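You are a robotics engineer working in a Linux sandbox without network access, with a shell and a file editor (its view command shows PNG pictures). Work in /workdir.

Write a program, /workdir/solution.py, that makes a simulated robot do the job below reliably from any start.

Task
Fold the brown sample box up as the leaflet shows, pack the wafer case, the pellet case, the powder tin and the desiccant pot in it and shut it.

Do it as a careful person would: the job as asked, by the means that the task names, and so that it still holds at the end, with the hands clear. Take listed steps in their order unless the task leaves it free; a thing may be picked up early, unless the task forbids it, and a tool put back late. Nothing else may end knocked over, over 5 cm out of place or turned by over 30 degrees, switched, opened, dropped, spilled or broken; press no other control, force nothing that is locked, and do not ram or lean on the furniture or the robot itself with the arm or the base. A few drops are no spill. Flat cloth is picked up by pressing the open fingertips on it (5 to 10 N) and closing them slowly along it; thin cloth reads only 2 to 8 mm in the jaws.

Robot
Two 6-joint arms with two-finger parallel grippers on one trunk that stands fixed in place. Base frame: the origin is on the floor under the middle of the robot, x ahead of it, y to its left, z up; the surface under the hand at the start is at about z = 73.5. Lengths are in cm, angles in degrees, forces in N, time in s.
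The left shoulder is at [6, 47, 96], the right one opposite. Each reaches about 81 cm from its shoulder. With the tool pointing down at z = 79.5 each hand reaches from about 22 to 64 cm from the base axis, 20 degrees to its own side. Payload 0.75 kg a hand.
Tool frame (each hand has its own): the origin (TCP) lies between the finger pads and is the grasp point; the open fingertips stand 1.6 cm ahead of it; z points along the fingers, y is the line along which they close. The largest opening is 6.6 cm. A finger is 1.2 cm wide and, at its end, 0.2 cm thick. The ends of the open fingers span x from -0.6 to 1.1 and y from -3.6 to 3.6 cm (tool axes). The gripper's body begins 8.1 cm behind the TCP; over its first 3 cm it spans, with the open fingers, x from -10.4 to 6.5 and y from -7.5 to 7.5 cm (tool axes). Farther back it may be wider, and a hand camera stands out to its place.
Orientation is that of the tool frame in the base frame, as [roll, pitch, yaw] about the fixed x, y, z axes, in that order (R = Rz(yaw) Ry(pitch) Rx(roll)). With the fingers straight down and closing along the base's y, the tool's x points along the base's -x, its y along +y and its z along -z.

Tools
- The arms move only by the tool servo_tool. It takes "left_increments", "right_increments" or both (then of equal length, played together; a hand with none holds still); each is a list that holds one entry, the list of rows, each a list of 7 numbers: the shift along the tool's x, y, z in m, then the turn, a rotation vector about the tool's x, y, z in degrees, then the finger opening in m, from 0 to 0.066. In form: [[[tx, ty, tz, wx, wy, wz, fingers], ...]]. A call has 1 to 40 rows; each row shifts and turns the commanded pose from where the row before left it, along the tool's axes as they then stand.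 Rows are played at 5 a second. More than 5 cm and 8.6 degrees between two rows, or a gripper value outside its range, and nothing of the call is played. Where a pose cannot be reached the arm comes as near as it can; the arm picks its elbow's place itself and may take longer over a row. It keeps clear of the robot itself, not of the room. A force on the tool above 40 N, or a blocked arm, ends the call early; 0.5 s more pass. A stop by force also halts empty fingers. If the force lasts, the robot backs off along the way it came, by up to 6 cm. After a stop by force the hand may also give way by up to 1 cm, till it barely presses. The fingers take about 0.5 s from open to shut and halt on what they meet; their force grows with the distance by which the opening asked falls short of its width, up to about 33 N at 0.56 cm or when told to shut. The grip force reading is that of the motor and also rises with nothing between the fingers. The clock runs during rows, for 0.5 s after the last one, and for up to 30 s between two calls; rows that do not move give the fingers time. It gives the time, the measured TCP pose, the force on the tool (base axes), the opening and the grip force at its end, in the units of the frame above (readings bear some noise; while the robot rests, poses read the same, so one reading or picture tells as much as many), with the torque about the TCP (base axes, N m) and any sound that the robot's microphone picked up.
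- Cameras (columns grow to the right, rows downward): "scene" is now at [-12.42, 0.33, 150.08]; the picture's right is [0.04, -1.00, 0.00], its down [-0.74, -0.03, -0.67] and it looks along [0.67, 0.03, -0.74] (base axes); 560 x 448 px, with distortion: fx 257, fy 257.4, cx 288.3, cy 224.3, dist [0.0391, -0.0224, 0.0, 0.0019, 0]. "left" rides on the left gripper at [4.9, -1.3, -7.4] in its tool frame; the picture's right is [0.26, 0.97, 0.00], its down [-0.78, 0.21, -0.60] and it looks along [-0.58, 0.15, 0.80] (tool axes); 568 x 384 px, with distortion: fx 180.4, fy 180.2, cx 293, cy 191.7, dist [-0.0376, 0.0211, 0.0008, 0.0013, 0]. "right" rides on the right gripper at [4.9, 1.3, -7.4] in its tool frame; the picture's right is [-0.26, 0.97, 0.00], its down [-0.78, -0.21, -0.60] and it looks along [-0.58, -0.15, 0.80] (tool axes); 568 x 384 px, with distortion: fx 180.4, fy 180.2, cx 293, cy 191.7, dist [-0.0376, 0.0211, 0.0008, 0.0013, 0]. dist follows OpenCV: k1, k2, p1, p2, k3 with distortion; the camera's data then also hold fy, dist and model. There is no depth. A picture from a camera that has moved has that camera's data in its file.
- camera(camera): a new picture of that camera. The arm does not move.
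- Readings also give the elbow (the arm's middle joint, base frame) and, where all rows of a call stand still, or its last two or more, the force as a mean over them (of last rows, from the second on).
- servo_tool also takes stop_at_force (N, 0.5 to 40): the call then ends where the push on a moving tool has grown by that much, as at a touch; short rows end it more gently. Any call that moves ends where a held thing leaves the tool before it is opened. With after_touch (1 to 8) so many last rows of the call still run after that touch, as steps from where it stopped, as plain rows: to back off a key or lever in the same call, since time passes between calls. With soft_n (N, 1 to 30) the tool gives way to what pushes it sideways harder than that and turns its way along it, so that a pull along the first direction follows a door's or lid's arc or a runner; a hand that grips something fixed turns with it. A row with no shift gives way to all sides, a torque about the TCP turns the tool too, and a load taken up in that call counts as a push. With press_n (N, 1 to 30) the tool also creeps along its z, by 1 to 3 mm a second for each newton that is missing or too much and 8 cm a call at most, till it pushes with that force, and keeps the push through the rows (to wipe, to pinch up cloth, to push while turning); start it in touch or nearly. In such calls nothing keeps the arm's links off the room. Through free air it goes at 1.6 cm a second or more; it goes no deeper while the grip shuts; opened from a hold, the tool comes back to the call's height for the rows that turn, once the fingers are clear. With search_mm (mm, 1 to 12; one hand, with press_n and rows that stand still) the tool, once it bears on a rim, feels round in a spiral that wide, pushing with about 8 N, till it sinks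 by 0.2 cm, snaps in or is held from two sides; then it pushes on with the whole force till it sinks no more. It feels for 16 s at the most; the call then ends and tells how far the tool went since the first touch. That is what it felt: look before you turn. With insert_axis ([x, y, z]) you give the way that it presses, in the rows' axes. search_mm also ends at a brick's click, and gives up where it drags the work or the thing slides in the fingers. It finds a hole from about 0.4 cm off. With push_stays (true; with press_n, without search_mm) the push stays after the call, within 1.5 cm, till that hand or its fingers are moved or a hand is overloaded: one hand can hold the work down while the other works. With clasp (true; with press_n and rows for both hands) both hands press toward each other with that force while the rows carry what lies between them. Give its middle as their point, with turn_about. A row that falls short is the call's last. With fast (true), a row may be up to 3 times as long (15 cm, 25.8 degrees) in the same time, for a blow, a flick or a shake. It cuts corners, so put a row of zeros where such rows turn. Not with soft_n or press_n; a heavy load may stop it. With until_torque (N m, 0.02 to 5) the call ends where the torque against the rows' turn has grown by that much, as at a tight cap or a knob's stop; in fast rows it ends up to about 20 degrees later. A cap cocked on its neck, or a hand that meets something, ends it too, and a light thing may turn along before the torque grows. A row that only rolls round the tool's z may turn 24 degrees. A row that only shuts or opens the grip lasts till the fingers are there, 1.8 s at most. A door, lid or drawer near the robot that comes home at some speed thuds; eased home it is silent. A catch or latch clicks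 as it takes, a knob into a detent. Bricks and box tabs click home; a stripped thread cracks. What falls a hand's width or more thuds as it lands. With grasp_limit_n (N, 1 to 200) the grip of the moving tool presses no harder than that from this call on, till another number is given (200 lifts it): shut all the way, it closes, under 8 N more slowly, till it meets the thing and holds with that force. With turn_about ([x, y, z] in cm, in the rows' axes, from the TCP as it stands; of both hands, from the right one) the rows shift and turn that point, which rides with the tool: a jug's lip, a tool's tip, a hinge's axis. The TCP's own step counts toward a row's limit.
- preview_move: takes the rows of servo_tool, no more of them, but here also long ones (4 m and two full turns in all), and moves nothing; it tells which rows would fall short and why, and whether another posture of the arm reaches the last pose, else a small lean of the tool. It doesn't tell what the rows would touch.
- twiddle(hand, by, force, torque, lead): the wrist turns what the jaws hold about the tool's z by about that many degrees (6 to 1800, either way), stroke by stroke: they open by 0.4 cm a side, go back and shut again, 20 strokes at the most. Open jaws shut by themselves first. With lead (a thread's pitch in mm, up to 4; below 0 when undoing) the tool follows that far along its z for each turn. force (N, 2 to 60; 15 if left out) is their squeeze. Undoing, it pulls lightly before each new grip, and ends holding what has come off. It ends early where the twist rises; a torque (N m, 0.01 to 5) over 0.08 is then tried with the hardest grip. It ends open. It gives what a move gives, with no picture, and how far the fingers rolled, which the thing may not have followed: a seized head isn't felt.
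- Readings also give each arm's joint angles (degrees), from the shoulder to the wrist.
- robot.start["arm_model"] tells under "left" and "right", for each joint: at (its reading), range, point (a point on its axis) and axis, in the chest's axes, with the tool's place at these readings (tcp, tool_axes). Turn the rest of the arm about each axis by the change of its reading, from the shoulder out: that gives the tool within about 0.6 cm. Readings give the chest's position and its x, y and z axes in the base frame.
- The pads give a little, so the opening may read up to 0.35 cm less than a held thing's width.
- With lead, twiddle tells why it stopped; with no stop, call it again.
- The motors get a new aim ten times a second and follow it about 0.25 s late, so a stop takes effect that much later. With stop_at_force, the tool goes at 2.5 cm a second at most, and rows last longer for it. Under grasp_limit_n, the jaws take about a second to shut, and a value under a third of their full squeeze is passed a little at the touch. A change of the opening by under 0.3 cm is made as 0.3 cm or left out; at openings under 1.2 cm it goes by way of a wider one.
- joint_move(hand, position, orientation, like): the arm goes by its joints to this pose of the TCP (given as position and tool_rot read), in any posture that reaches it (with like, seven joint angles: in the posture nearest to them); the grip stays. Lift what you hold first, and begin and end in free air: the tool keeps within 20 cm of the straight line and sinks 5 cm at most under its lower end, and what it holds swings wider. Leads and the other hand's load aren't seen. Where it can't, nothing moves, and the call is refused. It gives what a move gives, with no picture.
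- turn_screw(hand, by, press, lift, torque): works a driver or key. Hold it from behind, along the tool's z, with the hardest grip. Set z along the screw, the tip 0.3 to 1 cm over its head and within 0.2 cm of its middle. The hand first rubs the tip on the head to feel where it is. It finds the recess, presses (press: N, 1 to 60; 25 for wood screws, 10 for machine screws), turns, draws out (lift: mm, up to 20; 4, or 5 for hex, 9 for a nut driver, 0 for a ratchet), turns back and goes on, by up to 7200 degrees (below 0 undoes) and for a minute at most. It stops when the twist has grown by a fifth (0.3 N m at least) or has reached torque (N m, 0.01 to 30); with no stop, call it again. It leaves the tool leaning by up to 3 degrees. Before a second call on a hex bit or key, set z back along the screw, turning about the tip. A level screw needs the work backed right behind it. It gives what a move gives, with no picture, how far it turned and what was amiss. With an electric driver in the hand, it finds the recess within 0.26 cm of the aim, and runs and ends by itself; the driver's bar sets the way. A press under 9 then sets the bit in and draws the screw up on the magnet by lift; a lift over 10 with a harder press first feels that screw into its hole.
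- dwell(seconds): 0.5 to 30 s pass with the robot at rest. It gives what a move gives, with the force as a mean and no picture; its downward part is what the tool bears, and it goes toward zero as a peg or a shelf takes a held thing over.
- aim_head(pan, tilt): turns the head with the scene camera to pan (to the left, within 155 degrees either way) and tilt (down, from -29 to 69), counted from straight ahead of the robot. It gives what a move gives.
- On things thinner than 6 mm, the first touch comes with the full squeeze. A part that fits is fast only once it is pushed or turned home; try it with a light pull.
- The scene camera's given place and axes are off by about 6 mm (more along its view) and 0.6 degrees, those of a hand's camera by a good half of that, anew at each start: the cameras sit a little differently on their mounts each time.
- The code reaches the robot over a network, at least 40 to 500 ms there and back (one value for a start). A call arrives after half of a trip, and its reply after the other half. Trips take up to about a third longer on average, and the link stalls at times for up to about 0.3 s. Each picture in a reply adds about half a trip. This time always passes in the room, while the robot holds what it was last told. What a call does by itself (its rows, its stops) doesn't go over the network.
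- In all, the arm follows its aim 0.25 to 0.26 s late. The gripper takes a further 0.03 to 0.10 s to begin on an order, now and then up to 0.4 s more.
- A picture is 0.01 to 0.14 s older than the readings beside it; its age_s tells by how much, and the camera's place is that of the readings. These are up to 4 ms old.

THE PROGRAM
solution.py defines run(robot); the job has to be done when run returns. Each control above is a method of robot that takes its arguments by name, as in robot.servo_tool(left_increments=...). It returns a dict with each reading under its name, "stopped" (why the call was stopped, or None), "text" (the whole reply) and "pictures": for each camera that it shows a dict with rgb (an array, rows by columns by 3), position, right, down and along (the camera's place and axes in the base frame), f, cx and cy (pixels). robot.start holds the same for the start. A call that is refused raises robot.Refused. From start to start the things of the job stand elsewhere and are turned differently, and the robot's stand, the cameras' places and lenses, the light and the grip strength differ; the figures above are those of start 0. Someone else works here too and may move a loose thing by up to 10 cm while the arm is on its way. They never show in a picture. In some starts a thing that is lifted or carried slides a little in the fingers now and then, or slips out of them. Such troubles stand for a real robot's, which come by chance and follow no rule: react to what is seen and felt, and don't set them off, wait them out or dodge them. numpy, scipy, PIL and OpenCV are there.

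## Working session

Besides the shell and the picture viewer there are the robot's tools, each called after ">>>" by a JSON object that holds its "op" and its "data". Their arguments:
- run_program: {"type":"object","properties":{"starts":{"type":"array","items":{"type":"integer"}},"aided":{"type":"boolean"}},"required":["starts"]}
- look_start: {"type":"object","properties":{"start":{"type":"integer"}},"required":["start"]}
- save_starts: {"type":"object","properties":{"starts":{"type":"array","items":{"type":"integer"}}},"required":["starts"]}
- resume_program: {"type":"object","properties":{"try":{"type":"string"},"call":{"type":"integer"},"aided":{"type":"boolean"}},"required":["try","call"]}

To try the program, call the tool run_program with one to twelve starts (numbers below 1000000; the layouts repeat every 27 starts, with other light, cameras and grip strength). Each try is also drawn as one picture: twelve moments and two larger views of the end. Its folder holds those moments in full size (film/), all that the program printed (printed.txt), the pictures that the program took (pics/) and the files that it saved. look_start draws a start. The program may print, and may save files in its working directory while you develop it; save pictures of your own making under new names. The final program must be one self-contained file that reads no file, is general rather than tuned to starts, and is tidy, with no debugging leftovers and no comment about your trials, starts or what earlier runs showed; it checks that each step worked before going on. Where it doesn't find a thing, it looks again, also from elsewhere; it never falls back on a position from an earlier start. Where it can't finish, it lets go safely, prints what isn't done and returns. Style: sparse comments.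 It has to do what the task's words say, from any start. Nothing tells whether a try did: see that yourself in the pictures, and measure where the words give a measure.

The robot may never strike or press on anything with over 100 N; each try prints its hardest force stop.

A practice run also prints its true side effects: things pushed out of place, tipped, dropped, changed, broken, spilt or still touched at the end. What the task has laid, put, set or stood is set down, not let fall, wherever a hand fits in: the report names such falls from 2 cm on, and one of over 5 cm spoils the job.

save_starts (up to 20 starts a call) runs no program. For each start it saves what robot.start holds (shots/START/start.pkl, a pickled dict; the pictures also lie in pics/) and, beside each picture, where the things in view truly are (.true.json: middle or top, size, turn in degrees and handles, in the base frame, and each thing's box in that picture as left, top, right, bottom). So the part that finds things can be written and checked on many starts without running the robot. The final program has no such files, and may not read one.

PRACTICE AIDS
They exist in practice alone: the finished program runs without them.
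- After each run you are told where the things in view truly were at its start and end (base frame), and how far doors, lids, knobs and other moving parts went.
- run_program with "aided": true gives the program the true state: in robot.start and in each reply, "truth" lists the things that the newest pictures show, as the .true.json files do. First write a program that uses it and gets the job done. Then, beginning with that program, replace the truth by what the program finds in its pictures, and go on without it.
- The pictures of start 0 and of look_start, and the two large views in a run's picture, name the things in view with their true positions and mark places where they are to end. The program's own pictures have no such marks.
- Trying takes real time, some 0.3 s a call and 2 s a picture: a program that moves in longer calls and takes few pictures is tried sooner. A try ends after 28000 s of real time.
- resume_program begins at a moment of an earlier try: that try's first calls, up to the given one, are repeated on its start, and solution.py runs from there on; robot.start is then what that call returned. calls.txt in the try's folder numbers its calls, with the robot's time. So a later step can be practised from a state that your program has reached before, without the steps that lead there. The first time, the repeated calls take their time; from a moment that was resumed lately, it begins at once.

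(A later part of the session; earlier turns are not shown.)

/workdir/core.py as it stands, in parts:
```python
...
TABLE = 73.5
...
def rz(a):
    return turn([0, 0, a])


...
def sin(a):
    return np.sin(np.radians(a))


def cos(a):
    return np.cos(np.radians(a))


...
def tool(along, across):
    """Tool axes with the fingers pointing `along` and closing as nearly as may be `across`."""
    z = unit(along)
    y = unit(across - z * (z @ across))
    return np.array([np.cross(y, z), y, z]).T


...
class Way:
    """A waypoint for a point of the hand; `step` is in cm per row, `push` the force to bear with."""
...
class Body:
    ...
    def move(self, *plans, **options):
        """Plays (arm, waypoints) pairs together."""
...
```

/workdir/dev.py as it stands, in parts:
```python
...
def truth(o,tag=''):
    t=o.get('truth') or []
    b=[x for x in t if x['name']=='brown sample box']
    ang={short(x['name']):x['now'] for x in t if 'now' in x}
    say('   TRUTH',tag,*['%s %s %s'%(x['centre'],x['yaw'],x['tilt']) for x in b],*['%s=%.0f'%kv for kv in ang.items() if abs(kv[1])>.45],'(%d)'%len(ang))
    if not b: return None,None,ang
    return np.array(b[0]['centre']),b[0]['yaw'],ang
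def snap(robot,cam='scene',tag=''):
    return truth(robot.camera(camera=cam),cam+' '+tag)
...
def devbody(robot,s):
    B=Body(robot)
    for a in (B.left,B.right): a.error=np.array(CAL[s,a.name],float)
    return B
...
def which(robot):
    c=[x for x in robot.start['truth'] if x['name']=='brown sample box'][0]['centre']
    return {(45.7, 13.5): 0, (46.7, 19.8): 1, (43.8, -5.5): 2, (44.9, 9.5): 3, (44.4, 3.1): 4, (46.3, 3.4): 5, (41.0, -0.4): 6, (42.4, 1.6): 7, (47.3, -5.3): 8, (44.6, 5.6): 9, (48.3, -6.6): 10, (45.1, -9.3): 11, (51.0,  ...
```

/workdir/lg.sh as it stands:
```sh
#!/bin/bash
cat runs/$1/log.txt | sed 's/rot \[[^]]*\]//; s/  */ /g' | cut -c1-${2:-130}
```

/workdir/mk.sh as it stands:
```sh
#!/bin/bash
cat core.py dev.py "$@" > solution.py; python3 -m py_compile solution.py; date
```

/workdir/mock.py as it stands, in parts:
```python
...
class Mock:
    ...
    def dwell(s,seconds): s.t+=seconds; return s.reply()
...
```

```bash
cd /workdir; for s in 5 10; do ./lg.sh 015_start$s | tail -n +5 | grep -v 'push \[0. 0. 0.\]'; done
```

```text
 TRUTH right [46.5, 3.3, 73.6] 3.0 0 (10)
0.55 0.15 4 4
7.7 r aim [36.51 -1.44 0.48] err [ 0.01 -0.12 0.02] push [ 0. 0. -4.] F [1. 1. 6.] gap 6.56 0.0 
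9.3 r aim [37.06 -1.41 0.38] err [-0.12 -0.02 0.15] push [ 4. 0. -4.] F [-11. -8. 10.] gap 6.6 0.0 
 TRUTH right pushed [46.5, 3.3, 73.6] 3.0 0 (10)
12.4 r aim [37.7 -1.37 2.8 ] err [ 1.52 -1.04 -0.37] push [ 3. 0. -1.] F [-1. 1. -6.] gap 6.6 0.0 
 TRUTH right 30 [46.5, 3.3, 73.6] 3.0 0 Lside=1 (10)
 TRUTH right [46.5, 3.4, 73.6] 3.0 0 Lside=1 (10)
0.55 0.35 5 5
15.4 r aim [36.4 -1.6 0.95] err [-0.16 -0.1 -0.01] push [ 0. 0. -5.] F [3. 2. 9.] gap 6.52 0.1 
17.0 r aim [36.95 -1.57 0.85] err [-0.22 0.04 0.14] push [ 5. 0. -5.] F [-12. -7. 11.] gap 6.6 0.1 
 TRUTH right pushed [46.5, 3.4, 73.6] 3.0 0 Lside=1 (10)
20.1 r aim [37.6 -1.54 3.27] err [ 1.9 -1.05 -0.03] push [ 4. 0. -1.] F [-1. -0. -5.] gap 6.6 0.1 
 TRUTH right 30 [46.6, 3.5, 73.6] 4.0 0 Lside=1 (10)
 TRUTH right [46.6, 3.5, 73.6] 4.0 0 Lside=1 (10)
0.2 0.3 4 4
23.3 r aim [36.58 -1.39 1.01] err [-0.12 -0.13 -0.22] push [ 0. 0. -4.] F [2. 3. 5.] gap 6.52 0.0 
24.9 r aim [37.13 -1.35 0.91] err [ 0.11 -0.56 -0.15] push [ 4. 0. -4.] F [-8. -7. 3.] gap 6.6 0.0 
 TRUTH right pushed [46.7, 3.5, 73.6] 4.0 0 Lside=1 (10)
28.0 r aim [37.78 -1.31 3.34] err [ 1.73 -1.05 -0.21] push [ 3. 0. -1.] F [ 1. 1. -5.] gap 6.6 0.1 
 TRUTH right 30 [46.8, 3.6, 73.6] 5.0 0 Lside=1 (10)
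 TRUTH right [46.8, 3.6, 73.6] 5.0 0 Lside=1 (10)
0 0.3 6 5
31.0 r aim [36.85 -1.29 1.05] err [-0.3 -0.11 -0.47] push [ 0. 0. -5.] F [2. 1. 6.] gap 6.56 0.1 
32.6 r aim [37.4 -1.24 0.95] err [ 0.4 -0.28 -0.22] push [ 6. 1. -5.] F [-13. -10. 5.] gap 6.6 0.3 
 TRUTH right pushed [47.0, 3.9, 73.6] 7.0 0 Lside=1 (10)
35.8 r aim [38.04 -1.18 3.37] err [ 0.56 -0.38 -0.86] push [ 5. 0. -1.] F [-4. 2. -8.] gap 6.6 0.0 
 TRUTH right 30 [47.3, 4.2, 73.6] 8.0 0 backwall=0 Lside=23 lid=-0 (10)
 TRUTH right 60 [47.3, 4.2, 73.6] 8.0 0 backwall=0 Lside=6 lid=-0 (10)
 TRUTH right top 90 [47.3, 4.2, 73.6] 8.0 0 backwall=0 Lside=6 lid=-0 (10)
 TRUTH right released [47.3, 4.2, 73.6] 8.0 0 backwall=0 Lside=6 lid=-0 (10)
 TRUTH right top 120 [47.3, 4.2, 73.6] 8.0 0 backwall=0 Lside=6 lid=-0 (10)
 TRUTH right released [47.3, 4.2, 73.6] 8.0 0 backwall=0 Lside=6 lid=-0 (10)
 TRUTH right top 150 [47.3, 4.2, 73.6] 8.0 0 backwall=0 Lside=6 lid=-0 (10)
 TRUTH right released [47.3, 4.2, 73.6] 8.0 0 backwall=0 Lside=6 lid=-0 (10)
 TRUTH right 10s [47.3, 4.2, 73.6] 8.0 0 backwall=0 Lside=6 lid=-0 (10)
 TRUTH left [47.3, 4.2, 73.6] 8.0 0 backwall=0 Lside=6 lid=-0 (10)
 TRUTH scene 30s [47.3, 4.2, 73.6] 8.0 0 backwall=0 Lside=6 lid=-0 (10)
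 TRUTH right [48.3, -6.7, 73.6] 1.0 0 (10)
0.55 0.15 4 4
8.8 r aim [ 38.15 -11.09 0.48] err [ 0.06 -0.13 0.13] push [ 0. 0. -4.] F [ 0. -2. 14.] gap 6.6 0.1 
10.6 r aim [ 38.7 -11.08 0.38] err [-0.38 -0.02 0.27] push [ 4. 0. -4.] F [-19. -14. 25.] gap 6.6 0.0 
 TRUTH right pushed [48.3, -6.6, 73.6] 1.0 0 (10)
14.5 r aim [ 39.35 -11.06 2.8 ] err [ 0.97 -0.67 -0.18] push [ 3. 0. -1.] F [-0. -1. -6.] gap 6.6 0.0 
 TRUTH right 30 [48.4, -6.5, 73.6] 2.0 0 (10)
 TRUTH right [48.4, -6.5, 73.6] 2.0 0 (10)
0.55 0.35 5 5
18.8 r aim [ 38.22 -11.32 0.95] err [0.08 0.01 0.17] push [ 0. 0. -5.] F [ 1. 1. 10.] gap 6.49 0.2 
20.7 r aim [ 38.77 -11.31 0.85] err [-0.26 0.06 0.27] push [ 5. 0. -5.] F [-19. -13. 23.] gap 6.6 0.1 
 TRUTH right pushed [48.4, -6.4, 73.6] 2.0 0 (10)
24.5 r aim [ 39.42 -11.28 3.27] err [ 1.16 -0.81 -0.04] push [ 4. 0. -1.] F [-0. 0. -3.] gap 6.6 0.0 
 TRUTH right 30 [48.6, -6.2, 73.6] 4.0 0 Lside=0 frontwall=0 (10)
 TRUTH right [48.6, -6.2, 73.6] 4.0 0 Lside=0 frontwall=0 (10)
0.2 0.3 4 4
29.4 r aim [ 38.58 -11.09 1.01] err [-0.21 -0.14 -0.17] push [ 0. 0. -4.] F [3. 2. 5.] gap 6.51 0.0 
31.3 r aim [ 39.13 -11.05 0.91] err [-0.38 0.06 -0.01] push [ 4. 0. -4.] F [-12. -6. 12.] gap 6.6 0.1 
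 TRUTH right pushed [48.6, -6.2, 73.6] 4.0 0 Lside=0 frontwall=0 (10)
35.1 r aim [ 39.78 -11.01 3.34] err [ 0.86 -0.69 -0.05] push [ 3. 0. -1.] F [-0. -1. -5.] gap 6.6 0.0 
 TRUTH right 30 [48.7, -6.1, 73.6] 4.0 0 Lside=2 (10)
 TRUTH right [48.7, -6.1, 73.6] 4.0 0 Lside=2 (10)
0 0.3 6 5
39.5 r aim [ 38.67 -10.81 1.05] err [-0.39 0.01 -0.28] push [ 0. 0. -5.] F [3. 4. 8.] gap 6.51 0.0 
41.4 r aim [ 39.21 -10.77 0.95] err [ 0.19 -0.11 -0.12] push [ 6. 0. -5.] F [-13. -7. 9.] gap 6.6 0.2 
 TRUTH right pushed [48.8, -6.0, 73.6] 5.0 0 Lside=2 (10)
45.1 r aim [ 39.86 -10.73 3.37] err [ 0.29 -0.31 -0.72] push [ 5. 0. -1.] F [-4. 2. -9.] gap 6.6 0.1 
 TRUTH right 30 [49.1, -5.7, 73.6] 7.0 0 Lside=23 (10)
 TRUTH right 60 [49.1, -5.7, 73.6] 7.0 0 Lside=6 (10)
 TRUTH right top 105 [49.1, -5.7, 73.6] 7.0 0 Lside=6 (10)
 TRUTH right released [49.1, -5.7, 73.6] 7.0 0 Lside=6 (10)
 TRUTH right top 135 [49.1, -5.7, 73.6] 7.0 0 Lside=6 (10)
 TRUTH right released [49.1, -5.7, 73.6] 7.0 0 Lside=6 (10)
 TRUTH right top 165 [49.1, -5.7, 73.6] 7.0 0 Lside=6 (10)
 TRUTH right released [49.1, -5.7, 73.6] 7.0 0 Lside=6 (10)
 TRUTH right 10s [49.1, -5.7, 73.6] 7.0 0 Lside=6 (10)
 TRUTH left [49.1, -5.7, 73.6] 7.0 0 Lside=6 (10)
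 TRUTH scene 30s [49.0, -5.7, 73.6] 7.0 0 Lside=6 (11)
```

```bash
cd /workdir && cat > exp9.py <<'EOF'
def main(robot):
    s=which(robot); B=devbody(robot,s); L,R=B.left,B.right
    c,yaw,_=truth(robot.start)
    def P(u,v,h): return np.r_[c[:2],TABLE]+rz(yaw)@[u,v,h]
    def V(*a): return rz(yaw)@a
    RL=tool(V(0,-.85,-1),V(1,0,0)); RR=tool(V({5:.3,10:.6}[s],0,-1),V(-1,0,0))
    B.move((L,[Way(P(2,6.5,8),RL,6.6),Way(P(2,6.5,1.5))]),(R,[Way(P(-10,-5,8),RR,6.6)]))
    B.move((L,[Way(P(2,6.5,.35),step=.5),Way(push=[0,0,-18],rows=4)]))
    k=dict(point=(0,3.3,1.6)); v=-4; Ln=4.85; N=6; D=5
    def A(a,r): return P(-8.1-r*cos(a),v,r*sin(a))
    for i in range(3):
        c,yaw,_=snap(robot,'right')
        B.move((R,[Way(P(-13.5,v,2),RR,**k),Way(P(-13.5,v,0.1),step=.7,**k),Way(push=[0,0,-D],rows=2,**k),
            Way(P(-12.95,v,0),push=V(N,0,-D),rows=3,**k),Way(push=V(N,0,-D),rows=2,**k),
            Way(push=V(N,0,0),rows=2,**k)]+[Way(A(a,Ln),push=V(N*cos(a),0,-N*sin(a)*.5),step=.4,**k) for a in (5,10,20,28)]))
        ok=snap(robot,'right','28')[2].get('Lside',99)>12
        B.move((R,[Way(A(8,Ln),push=V(N/2,0,0),step=.6,**k),Way(P(-13.6,v,.3),step=.6,**k)]))
        if ok: break
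    else: return
    c,yaw,_=snap(robot,'right','down')
    B.move((R,[Way(P(-13.6,v,0),push=[0,0,-2],rows=2,**k),Way(P(-12.2,v,0),push=V(1.5,0,-1.5),step=.4,**k)]))
    snap(robot,'right','under')
    RF=tool(V(.2,.45,-1),V(-1,0,0))
    B.move((R,[Way(A(15,3.9),step=.5,**k),Way(A(35,3.7),step=.6,**k),Way(A(60,3.5),RF,step=.6,**k)]))
    snap(robot,'right','60')
    for top in {5:(90,120,150),10:(105,135,165)}[s]:
        B.move((R,[Way(A(a,3.5),step=.9,**k) for a in np.linspace(60,top,6)]))
        snap(robot,'right','top %d'%top)
        B.move((R,[Way(A(a,3.5),step=1.5,**k) for a in np.linspace(top,10,6)]))
        snap(robot,'right','released')
        B.move((R,[Way(A(35,3.5),**k)]))
    B.move((R,[Way(A(10,3.5),**k)]))
    robot.dwell(seconds=10); snap(robot,'right','10s')
    B.move((R,[Way(P(-14,v,2),**k),Way(P(-14,v,9),**k)]))
    snap(robot,'left')
    robot.dwell(seconds=10); snap(robot,'scene','20s')
EOF
./mk.sh exp9.py; for s in 5 10; do python3 mock.py $s; done; rm /tmp/m/log.*
```

```text
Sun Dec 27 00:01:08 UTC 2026
END 29.39999999999999 14
END 29.39999999999999 14
```

>>> {"op": "run_program", "data": {"starts": [5,10], "aided": true}}

```text
start 5: the program ran to its end; ended at 64 s after 37 calls; force stops 0; side effects: courier box is still touched; picture: runs/016_start5/film.png
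truly, at the start (base frame, cm): brown sample box middle [46.3, 3.4, 73.6], turned 3.0 degrees; wafer case middle [40.8, 45.2, 74.4], turned -163.0 degrees; brown sample box inside top [46.3, 3.6, 73.8], turned 3.0 degrees; pellet case middle [55.6, 37.8, 74.4], turned 36.0 degrees; powder tin middle [46.0, -20.0, 74.5], turned -151.0 degrees; desiccant pot middle [34.8, -15.5, 74.5], turned 0.0 degrees; brown sample box left front ear middle [36.3, -7.3, 73.6], turned to -0.0 degrees (shut 90.0, open 0.0); brown sample box left side middle [35.8, 2.9, 73.6], turned to -0.0 degrees (shut 90.0, open 0.0); brown sample box front wall middle [46.8, -6.7, 73.6], turned to -0.0 degrees (shut 90.0, open 0.0); brown sample box wall top middle [46.9, -9.4, 73.6], turned to -0.0 degrees (shut 90.0, open 0.0); brown sample box inner wall middle [47.0, -12.1, 73.6], turned to 0.0 degrees (shut 90.0, open 0.0); brown sample box left back ear middle [35.4, 12.9, 73.6], turned to 0.0 degrees (shut 90.0, open 0.0); brown sample box back wall middle [45.9, 13.5, 73.6], turned to -0.0 degrees (shut 90.0, open 0.0); brown sample box right front ear middle [57.3, -6.4, 73.6], turned to -0.0 degrees (shut 90.0, open 0.0); brown sample box left lid wing middle [35.9, 22.9, 73.6], turned to 0.0 degrees (shut 90.0, open 0.0); brown sample box right side middle [56.9, 3.9, 73.6], turned to -0.0 degrees (shut 90.0, open 0.0)
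truly, at the end (base frame, cm): brown sample box middle [47.3, 4.1, 73.6], turned 7.0 degrees; wafer case middle [40.8, 45.2, 74.4], turned -163.0 degrees; brown sample box inside top [47.3, 4.2, 73.8], turned 7.0 degrees; pellet case middle [55.6, 37.8, 74.4], turned 36.0 degrees; powder tin middle [46.0, -20.0, 74.5], turned -151.0 degrees; desiccant pot middle [34.8, -15.5, 74.5], turned 0.0 degrees; brown sample box back wall middle [46.0, 14.1, 73.7], turned to 0.5 degrees (shut 90.0, open 0.0); brown sample box right back ear middle [56.5, 15.4, 73.7], turned to 1.6 degrees (shut 90.0, open 0.0); brown sample box right side middle [57.8, 5.4, 73.7], turned to 0.1 degrees (shut 90.0, open 0.0); brown sample box left side middle [36.8, 2.7, 73.7], turned to 0.2 degrees (shut 90.0, open 0.0); brown sample box left front ear middle [38.2, -7.5, 73.7], turned to -0.0 degrees (shut 90.0, open 0.0); brown sample box lid middle [44.8, 23.5, 73.7], turned to -0.5 degrees (shut 90.0, open 0.0); brown sample box left back ear middle [35.6, 12.6, 73.7], turned to 0.9 degrees (shut 90.0, open 0.0); brown sample box right lid wing middle [54.2, 25.1, 73.7], turned to -0.0 degrees (shut 90.0, open 0.0); brown sample box front wall middle [48.6, -5.9, 73.7], turned to 0.0 degrees (shut 90.0, open 0.0); brown sample box left lid wing middle [35.3, 22.6, 73.7], turned to -0.0 degrees (shut 90.0, open 0.0)
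truly, parts that move: brown sample box left front ear turns from 90 (shut) to 0 (open) degrees: -0 at the start, -0.1 to -0 on the way, -0 at the end; brown sample box left side turns from 90 (shut) to 0 (open) degrees: -0 at the start, -0 to 12.3 on the way, 0.2 at the end; brown sample box front wall turns from 90 (shut) to 0 (open) degrees: -0 at the start, -0 to -0 on the way, 0 at the end; brown sample box wall top turns from 90 (shut) to 0 (open) degrees: -0 at the start, -0.1 to -0 on the way, -0.1 at the end; brown sample box inner wall turns from 90 (shut) to 0 (open) degrees: 0 at the start, 0 to 0 on the way, -0 at the end; brown sample box left back ear turns from 90 (shut) to 0 (open) degrees: 0 at the start, 0 to 0.9 on the way, 0.9 at the end; brown sample box back wall turns from 90 (shut) to 0 (open) degrees: -0 at the start, -0 to 1.7 on the way, 0.5 at the end; brown sample box right front ear turns from 90 (shut) to 0 (open) degrees: -0 at the start, -0 to -0 on the way, -0 at the end

start 10: the program ran to its end; ended at 31 s after 14 calls; force stops 0; side effects: courier box is still touched; picture: runs/016_start10/film.png
truly, at the start (base frame, cm): brown sample box middle [48.3, -6.6, 73.6], turned 1.0 degrees; wafer case middle [42.9, 32.0, 74.4], turned -160.0 degrees; brown sample box inside top [48.3, -6.5, 73.8], turned 1.0 degrees; pellet case middle [57.0, 41.1, 74.4], turned -23.0 degrees; powder tin middle [52.6, -29.8, 74.5], turned -125.0 degrees; desiccant pot middle [44.6, -43.2, 74.5], turned -157.0 degrees; brown sample box left side middle [37.7, -6.9, 73.6], turned to -0.0 degrees (shut 90.0, open 0.0); brown sample box left front ear middle [38.0, -17.1, 73.6], turned to -0.0 degrees (shut 90.0, open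 0.0); brown sample box left lid wing middle [38.3, 13.1, 73.6], turned to 0.0 degrees (shut 90.0, open 0.0); brown sample box left back ear middle [37.5, 3.1, 73.6], turned to 0.0 degrees (shut 90.0, open 0.0); brown sample box front wall middle [48.5, -16.7, 73.6], turned to -0.0 degrees (shut 90.0, open 0.0); brown sample box lid middle [47.8, 13.0, 73.6], turned to 0.0 degrees (shut 90.0, open 0.0); brown sample box wall top middle [48.6, -19.5, 73.6], turned to -0.0 degrees (shut 90.0, open 0.0); brown sample box back wall middle [48.1, 3.4, 73.6], turned to -0.0 degrees (shut 90.0, open 0.0); brown sample box inner wall middle [48.7, -22.2, 73.6], turned to 0.0 degrees (shut 90.0, open 0.0); brown sample box lid flap middle [47.6, 22.1, 73.6], turned to 0.0 degrees (shut 90.0, open 0.0)
truly, at the end (base frame, cm): brown sample box middle [49.3, -5.8, 73.6], turned 7.0 degrees; wafer case middle [42.9, 32.0, 74.4], turned -160.0 degrees; brown sample box inside top [49.3, -5.7, 73.8], turned 7.0 degrees; pellet case middle [57.0, 41.1, 74.4], turned -23.0 degrees; powder tin middle [52.6, -29.8, 74.5], turned -125.0 degrees; desiccant pot middle [44.6, -43.2, 74.5], turned -157.0 degrees; brown sample box back wall middle [48.1, 4.2, 73.7], turned to 0.5 degrees (shut 90.0, open 0.0); brown sample box left side middle [38.8, -7.1, 73.7], turned to 1.1 degrees (shut 90.0, open 0.0); brown sample box left front ear middle [40.0, -17.3, 73.7], turned to -0.1 degrees (shut 90.0, open 0.0); brown sample box right back ear middle [58.6, 5.4, 73.7], turned to 1.6 degrees (shut 90.0, open 0.0); brown sample box right side middle [59.8, -4.6, 73.7], turned to 0.1 degrees (shut 90.0, open 0.0); brown sample box lid middle [46.9, 13.6, 73.7], turned to -0.5 degrees (shut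 90.0, open 0.0); brown sample box left back ear middle [37.6, 2.9, 73.7], turned to 1.1 degrees (shut 90.0, open 0.0); brown sample box front wall middle [50.5, -15.8, 73.7], turned to 0.0 degrees (shut 90.0, open 0.0); brown sample box right lid wing middle [56.4, 15.1, 73.7], turned to 0.0 degrees (shut 90.0, open 0.0); brown sample box wall top middle [50.8, -18.6, 73.7], turned to -0.0 degrees (shut 90.0, open 0.0)
truly, parts that move: brown sample box left side turns from 90 (shut) to 0 (open) degrees: -0 at the start, -0 to 1.3 on the way, 1.1 at the end; brown sample box left front ear turns from 90 (shut) to 0 (open) degrees: -0 at the start, -0.1 to -0 on the way, -0.1 at the end; brown sample box left lid wing turns from 90 (shut) to 0 (open) degrees: 0 at the start, 0 to 0 on the way, 0 at the end; brown sample box left back ear turns from 90 (shut) to 0 (open) degrees: 0 at the start, 0 to 1.1 on the way, 1.1 at the end; brown sample box front wall turns from 90 (shut) to 0 (open) degrees: -0 at the start, -0 to -0 on the way, 0 at the end; brown sample box lid turns from 90 (shut) to 0 (open) degrees: 0 at the start, -0.6 to 0 on the way, -0.5 at the end; brown sample box wall top turns from 90 (shut) to 0 (open) degrees: -0 at the start, -0 to -0 on the way, -0 at the end; brown sample box back wall turns from 90 (shut) to 0 (open) degrees: -0 at the start, -0 to 0.5 on the way, 0.5 at the end
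```

```bash
cd /workdir; for s in 5 10; do ./lg.sh 016_start$s 110| tail -n +5 ; done
```

```text
 TRUTH right [46.5, 3.3, 73.6] 3.0 0 (10)
10.9 r aim [37.5 -1.18 3.23] err [ 3.06 -1.81 -0.04] push [ 5. 0. -1.] F [ 1. 1. -5.] gap 6.6 0.1 
 TRUTH right 28 [46.8, 3.6, 73.6] 5.0 0 backwall=0 Rbackear=2 lid=-0 Lbackear=1 (10)
12.6 r aim [36.28 -1.24 1.25] err [-0.05 0.14 0.18] push [0. 0. 0.] F [2. 4. 1.] gap 6.6 0.1 
 TRUTH right [46.8, 3.6, 73.6] 5.0 0 backwall=0 Rbackear=2 lid=-0 Lbackear=1 (10)
17.7 r aim [37.97 -1.3 3.23] err [ 0.41 -0.69 -1.23] push [ 5. 0. -1.] F [-6. -1. -8.] gap 6.6 0.4 
 TRUTH right 28 [47.3, 4.0, 73.8] 7.0 1 backwall=2 Lside=12 Rbackear=2 Lbackear=1 (10)
19.4 r aim [36.76 -1.4 1.25] err [-0.13 0. -0.3 ] push [0. 0. 0.] F [ 4. 9. -2.] gap 6.6 0.1 
 TRUTH right down [47.3, 4.0, 73.6] 7.0 0 backwall=0 Rbackear=2 lid=-0 Lbackear=1 (10)
21.3 r aim [38.83 -1.29 0.95] err [ 0.61 -0.44 0.09] push [ 1. 0. -2.] F [-5. -9. 2.] gap 6.6 0.0 
 TRUTH right under [47.3, 4.0, 73.6] 7.0 0 backwall=0 Rbackear=2 lid=-0 Lbackear=1 (10)
24.1 r aim [41.26 -1.02 3.57] err [-0.04 -0.11 -0.33] push [0. 0. 0.] F [ 7. 8. -5.] gap 6.6 0.0 
 TRUTH right 60 [47.3, 4.0, 73.6] 7.0 0 backwall=0 Rbackear=2 lid=-0 Lbackear=1 (10)
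25.9 r aim [43. -0.8 4.04] err [0.02 0.09 0.09] push [0. 0. 0.] F [-6. -6. 2.] gap 6.6 0.1 
 TRUTH right top 90 [47.3, 4.0, 73.6] 7.0 0 backwall=0 Rbackear=2 lid=-0 Lbackear=1 (10)
27.9 r aim [39.58 -1.22 1.15] err [0.13 0.09 0.2 ] push [0. 0. 0.] F [2. 2. 4.] gap 6.6 0.1 
 TRUTH right released [47.3, 4.0, 73.6] 7.0 0 backwall=0 Rbackear=2 lid=-0 Lbackear=1 (10)
28.8 r aim [40.15 -1.15 2.55] err [-0.15 -0.02 -0.49] push [0. 0. 0.] F [ 0. -0. -5.] gap 6.6 0.1 
30.8 r aim [44.74 -0.59 3.57] err [-0.06 0. 0.16] push [0. 0. 0.] F [-7. -7. 2.] gap 6.6 0.0 
 TRUTH right top 120 [47.3, 4.0, 73.6] 7.0 0 backwall=0 Rbackear=2 lid=-0 Lbackear=1 (10)
32.9 r aim [39.58 -1.22 1.15] err [0.28 0.09 0.23] push [0. 0. 0.] F [2. 1. 3.] gap 6.6 0.0 
 TRUTH right released [47.3, 4.0, 73.6] 7.0 0 backwall=0 Rbackear=2 lid=-0 Lbackear=1 (10)
33.8 r aim [40.15 -1.15 2.55] err [-0.08 0.09 -0.49] push [0. 0. 0.] F [ 1. 1. -5.] gap 6.6 0.1 
36.8 r aim [46.01 -0.43 2.29] err [-0.07 0.18 0.01] push [0. 0. 0.] F [-7. -7. 3.] gap 6.6 0.1 
 TRUTH right top 150 [47.3, 4.0, 73.6] 7.0 0 backwall=0 Rbackear=2 lid=-0 Lbackear=1 (10)
39.7 r aim [39.58 -1.22 1.15] err [0.2 0.14 0.23] push [0. 0. 0.] F [0. 1. 4.] gap 6.6 0.0 
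 TRUTH right released [47.3, 4.0, 73.6] 7.0 0 backwall=0 Rbackear=2 lid=-0 Lbackear=1 (10)
40.6 r aim [40.15 -1.15 2.55] err [-0.09 0.12 -0.45] push [0. 0. 0.] F [ 1. 1. -6.] gap 6.6 0.0 
41.4 r aim [39.58 -1.22 1.15] err [0.14 0.12 0.33] push [0. 0. 0.] F [0. 1. 2.] gap 6.6 0.0 
 TRUTH right 10s [47.3, 4.1, 73.6] 7.0 0 backwall=0 Rbackear=2 lid=-0 Lbackear=1 (10)
53.2 r aim [37.14 -1.52 9.54] err [-0.26 -0. -0.3 ] push [0. 0. 0.] F [ 1. -0. -5.] gap 6.6 0.0 
 TRUTH left [47.3, 4.1, 73.6] 7.0 0 backwall=0 Rbackear=2 lid=-0 Lbackear=1 (10)
 TRUTH scene 20s [47.3, 4.1, 73.6] 7.0 0 backwall=0 Rbackear=2 lid=-0 Lbackear=1 (10)
 TRUTH right [48.3, -6.7, 73.6] 1.0 0 (10)
11.9 r aim [ 38.82 -10.87 3.97] err [ 1.64 -1.01 0.1 ] push [ 5. 0. -1.] F [-2. -0. -6.] gap 6.6 0.0 
 TRUTH right 28 [48.7, -6.3, 73.6] 4.0 0 Lside=1 (10)
14.3 r aim [ 37.6 -10.89 2. ] err [-0.05 0.09 0.08] push [0. 0. 0.] F [1. 2. 3.] gap 6.6 0.1 
 TRUTH right [48.7, -6.3, 73.6] 4.0 0 Lside=1 (10)
20.1 r aim [ 39.46 -11.1 3.97] err [ 1.53 -0.87 0.17] push [ 5. 0. -1.] F [-0. -1. -4.] gap 6.6 0.0 
 TRUTH right 28 [49.0, -6.0, 73.6] 5.0 0 backwall=0 Lside=1 Rbackear=2 lid=-1 Lbackear=1 (10)
22.4 r aim [ 38.24 -11.19 2. ] err [-0.1 0.1 -0.01] push [0. 0. 0.] F [ 0. -0. 3.] gap 6.6 0.1 
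 TRUTH right [49.0, -6.0, 73.6] 5.0 0 backwall=0 Lside=1 Rbackear=2 lid=-1 Lbackear=1 (10)
28.1 r aim [ 39.84 -11.01 3.97] err [ 1.52 -0.88 0.11] push [ 5. 0. -1.] F [-0. -0. -5.] gap 6.6 0.0 
 TRUTH right 28 [49.3, -5.8, 73.6] 7.0 0 backwall=0 Lside=1 Rbackear=2 lid=-0 Lbackear=1 (10)
30.5 r aim [ 38.63 -11.12 2. ] err [-0. 0.07 0.04] push [0. 0. 0.] F [0. 1. 2.] gap 6.6 0.0 
```

```bash
cd /workdir && python3 - <<'EOF'
import cv2,glob,numpy as np
rows=[];r2=[]
for run,i in (('015_start5',11),('015_start5',12),('015_start10',12),('016_start5',4)):
    f=sorted(glob.glob(f'/workdir/runs/{run}/pics/*right.png'))[i]; print(f)
    im=cv2.rotate(cv2.imread(f),cv2.ROTATE_180); im=(255*(im/255.)**.7).astype(np.uint8)
    r2.append(cv2.resize(im[60:,60:384],(420,420)))
    rows.append(cv2.resize(im[200:270,180:250],None,fx=6,fy=6,interpolation=cv2.INTER_CUBIC))
cv2.imwrite('/workdir/v/a.jpg',np.vstack([np.hstack(r2),np.hstack(rows)]))
EOF
```

```text
/workdir/runs/015_start5/pics/031_right.png
/workdir/runs/015_start5/pics/034_right.png
/workdir/runs/015_start10/pics/036_right.png
/workdir/runs/016_start5/pics/012_right.png
```

View /workdir/v/a.jpg

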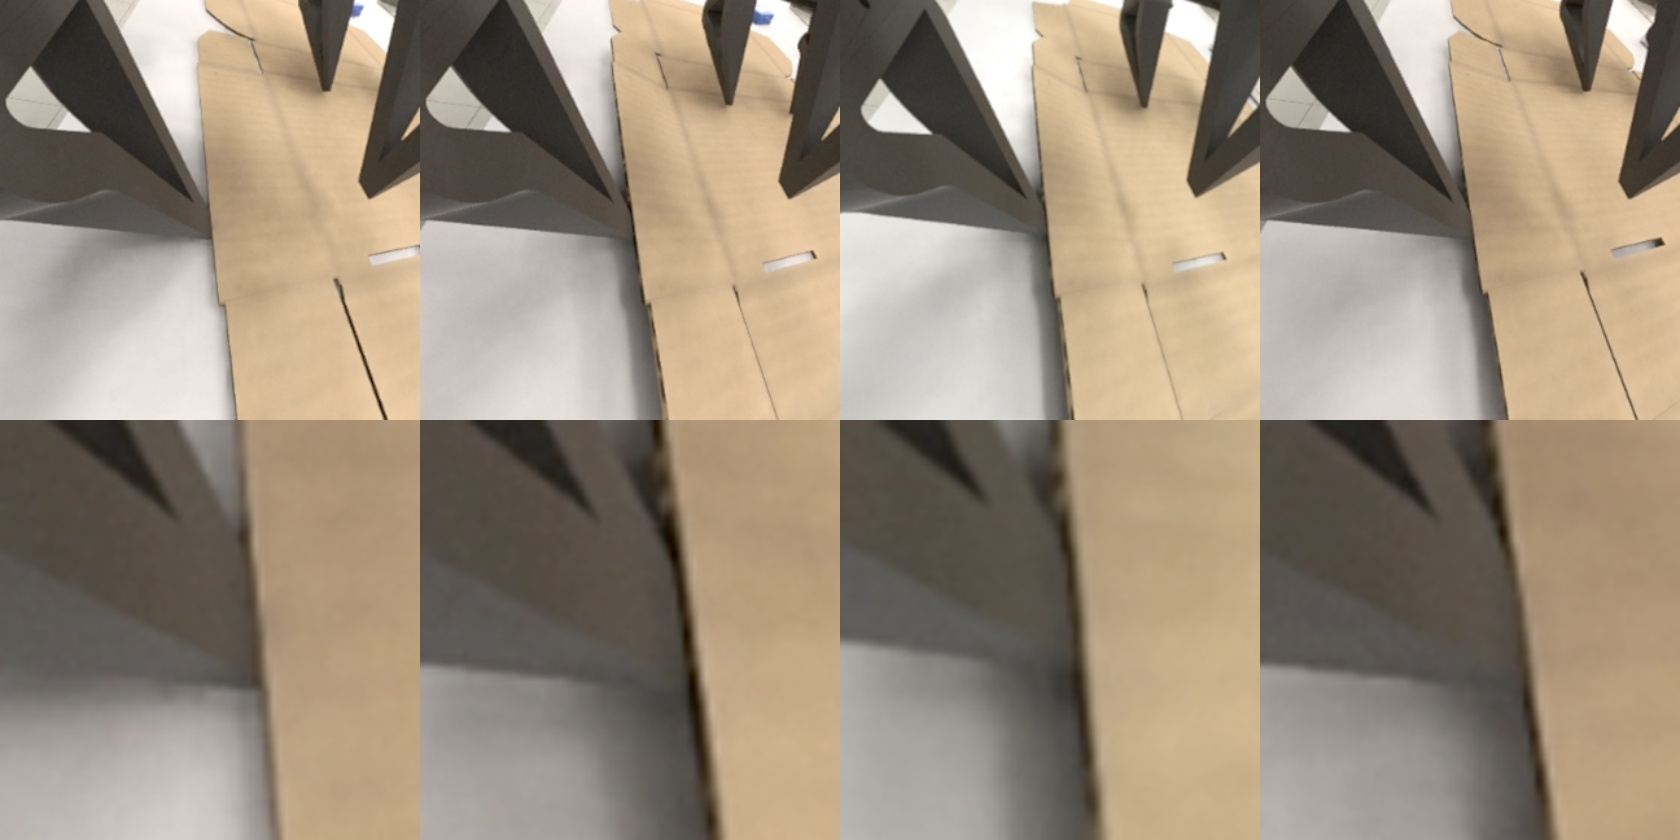

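```bash
cd /workdir && ls && cat core.py
```

```text
__pycache__
armfit.py
ba.pkl
ba.py
cal1.pkl
cal1.py
cal2.py
calib.pkl
calib2.pkl
cam.py
core.py
dev.py
exp1.py
exp2.py
exp3.py
exp4.py
exp5.py
exp6.py
exp7.py
exp8.py
exp9.py
fit0.py
fr1.py
fr2.py
kin.py
kin0.py
lg.sh
lib0.py
mk.sh
mock.py
mosaic.py
pics
runs
sheet.py
shots
solution.py
start0
v
import cv2
import numpy as np
from scipy.spatial.transform import Rotation

TABLE = 73.5
UP = np.array([0., 0., 1.])
TIP = np.array([0., 0., 1.6])


def unit(v):
    v = np.asarray(v, float)
    return v / np.linalg.norm(v, axis=-1, keepdims=True)


def turn(axis, degrees=None):
    """Rotation about an axis, or by a rotation vector in degrees."""
    v = np.asarray(axis, float) if degrees is None else unit(axis) * degrees
    return cv2.Rodrigues(np.radians(v))[0]


def rx(a):
    return turn([a, 0, 0])


def ry(a):
    return turn([0, a, 0])


def rz(a):
    return turn([0, 0, a])


def rotvec(R):
    return Rotation.from_matrix(R).as_rotvec(degrees=True)


def sin(a):
    return np.sin(np.radians(a))


def cos(a):
    return np.cos(np.radians(a))


def atan2(y, x):
    return np.degrees(np.arctan2(y, x))


def wrap(a):
    return (a + 180) % 360 - 180


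def tool(along, across):
    """Tool axes with the fingers pointing `along` and closing as nearly as may be `across`."""
    z = unit(along)
    y = unit(across - z * (z @ across))
    return np.array([np.cross(y, z), y, z]).T


DOWN = tool(-UP, np.array([0., 1., 0.]))


class Failed(Exception):
    pass


# ---------------------------------------------------------------- arms

LOW = np.array([-175, -104, 14, -175, -105, -175.])
HIGH = np.array([175, 70, 178, 175, 126, 175.])
STIFFNESS = np.array([1.0, 4.6, 4.0, 0.18, 0.9, 0.18])      # N m per degree
SAG = np.array([0, 0.6, 0.2, 0, 0.2, 0])
DEAD_BAND = np.array([0.03, 0.62, 0.4, 0.25, 0.28, 0.1])
UPPER_ARM, FOREARM, HAND = np.array([5.955, 0, 30]), 30., 19.97


class Arm:
    """One arm. `error` holds its joint offsets, camera mount and base offset, as seen by its camera."""

    def __init__(self, name, reading):
        self.name = name
        self.sign = -1 if name == 'left' else 1
        self.shoulder = np.array([6., -47. * self.sign, 96.])
        self.error = np.zeros(18)
        self.read(reading)
        self.gap = 6.6
        self.sent = (np.array(reading[name + '_position']) + [0, 0, .4], DOWN)
        self.aim, self.pull, self.slack = self.q.copy(), self.q.copy(), np.zeros(6)
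        self.push, self.trim = np.zeros(3), np.zeros(6)

    def read(self, reading):
        n = self.name
        self.read_pose = (np.array(reading[n + '_position'], float),
                          Rotation.from_euler('xyz', reading[n + '_tool_rot'], degrees=True).as_matrix())
        self.q = np.array(reading[n + '_joint angles'], float)[[0, 1, 3, 4, 5, 6]]
        self.force = np.array(reading[n + '_contact_force'], float)
        self.opening = reading[n + '_finger_gap']

    def chain(self, q):
        """Nominal TCP place and axes, and each joint's axis and a point on it."""
        s = self.sign
        R1 = rz(s * q[0])
        R2 = R1 @ ry(q[1])
        R3 = R2 @ ry(q[2])
        R4 = R3 @ rz(s * q[3])
        R5 = R4 @ ry(q[4])
        elbow = self.shoulder + R2 @ UPPER_ARM
        wrist = elbow + FOREARM * R3[:, 2]
        axes = np.array([s * UP, R1[:, 1], R1[:, 1], s * R3[:, 2], R4[:, 1], s * R5[:, 2]])
        points = np.array([self.shoulder, self.shoulder, elbow, wrist, wrist, wrist])
        return wrist + HAND * R5[:, 2], R5 @ rz(s * q[5]), axes, points

    def place(self, q, error=None):
        """True TCP place and axes at these joint readings."""
        e = self.error if error is None else error
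        p, R = self.chain(q + e[:6])[:2]
        B = turn(e[15:])
        return self.shoulder + e[12:15] + B @ (p - self.shoulder), B @ R

    def joints(self, p, R, near):
        """Joint readings that put the TCP there, in the posture nearest to `near`; None if out of reach."""
        e, s = self.error, self.sign
        B = turn(e[15:]).T
        R = B @ R
        w = B @ (p - self.shoulder - e[12:15]) - HAND * R[:, 2]
        upper = np.linalg.norm(UPPER_ARM)
        c = (w @ w - upper ** 2 - FOREARM ** 2) / (2 * upper * FOREARM)
        if abs(c) > 1:
            return None
        bend, kink, waist = np.degrees(np.arccos(c)), atan2(UPPER_ARM[0], UPPER_ARM[2]), atan2(w[1], w[0])
        q1 = atan2(np.hypot(w[0], w[1]), w[2]) - atan2(FOREARM * sin(bend), upper + FOREARM * c) - kink
        M = (rz(waist) @ ry(q1 + bend + kink)).T @ R
        q3, q4 = s * atan2(M[1, 2], M[0, 2]), np.degrees(np.arccos(np.clip(M[2, 2], -1, 1)))
        q5 = s * atan2(M[2, 1], -M[2, 0])
        options = np.array([[s * waist, q1, bend + kink, q3, q4, q5],
                            [s * waist, q1, bend + kink, q3 + 180, -q4, q5 + 180]]) - e[:6]
        options = near + wrap(options - near)
        return options[np.abs(options - near)[:, 3:5].sum(1).argmin()]

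    def tip(self, point=TIP):
        p, R = self.place(self.q)
        return p + R @ point

    def aimed(self, point=TIP):
        p, R = self.place(self.aim)
        return p + R @ point, R

    def row(self, q, push, gap):
        """Rows that take the joints to q and bear with `push`, allowing for their give and friction."""
        p, R, axes, points = self.chain(q)
        pull = q + (np.cross(axes, p + R @ TIP - points) @ push) / 100 / STIFFNESS
        self.slack = np.clip(self.slack + (pull - self.pull) / .15, -1, 1)
        self.aim, self.pull, self.push, self.gap = q, pull, push, gap
        p, R = self.chain(pull - SAG + DEAD_BAND * self.slack + self.trim)[:2]
        p0, R0 = self.sent
        self.sent = (p, R)
        w = rotvec(R0.T @ R)
        n = int(max(np.linalg.norm(p - p0) / 4.95, np.linalg.norm(w) / 8.55)) + 1
        return [[*((R0 @ turn(w * i / n)).T @ (p - p0) / n / 100), *(w / n), gap / 100] for i in range(n)]

    def rows(self, ways):
        out = []
        for way in ways:
            p0, R0 = self.aimed(way.point)
            f0 = self.push
            p1 = p0 if way.p is None else np.asarray(way.p, float)
            w = np.zeros(3) if way.R is None else rotvec(R0.T @ way.R)
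            f1 = np.zeros(3) if way.push is None else np.asarray(way.push, float)
            gap = self.gap if way.gap is None else way.gap
            n = int(max(np.linalg.norm(p1 - p0) / way.step, np.linalg.norm(w) / 7.5, way.rows - .5)) + 1
            for k in np.arange(1, n + 1) / n:
                R = R0 @ turn(w * k)
                q = self.joints(p0 + (p1 - p0) * k - R @ way.point, R, self.aim)
                if q is None or (q < LOW).any() or (q > HIGH).any():
                    raise Failed('the %s hand cannot reach %s %s' % (self.name, p1.round(1), q))
                out += self.row(q, f0 + (f1 - f0) * k, gap)
        return [[float(x) for x in r] for r in out]


class Way:
    """A waypoint for a point of the hand; `step` is in cm per row, `push` the force to bear with."""

    def __init__(self, p=None, R=None, gap=None, push=None, step=3.5, rows=1, point=TIP):
        self.p, self.R, self.gap, self.push = p, R, gap, push
        self.step, self.rows, self.point = step, rows, np.asarray(point, float)


class Body:
    def __init__(self, robot):
        self.robot = robot
        self.left, self.right = Arm('left', robot.start), Arm('right', robot.start)

    def move(self, *plans, **options):
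        """Plays (arm, waypoints) pairs together."""
        rows = {arm: arm.rows(ways) for arm, ways in plans}
        n = max(map(len, rows.values()))
        for arm, r in rows.items():
            r += [[0., 0., 0., 0., 0., 0., arm.gap / 100]] * (n - len(r))
        for i in range(0, n, 40):
            reply = self.robot.servo_tool(**{a.name + '_increments': [r[i:i + 40]] for a, r in rows.items()}, **options)
            self.left.read(reply)
            self.right.read(reply)
            self.note(reply, rows)
            if reply['stopped']:
                raise Failed('a move was stopped: %s' % reply['stopped'])
        return reply

    def note(self, reply, rows):
        pass
```

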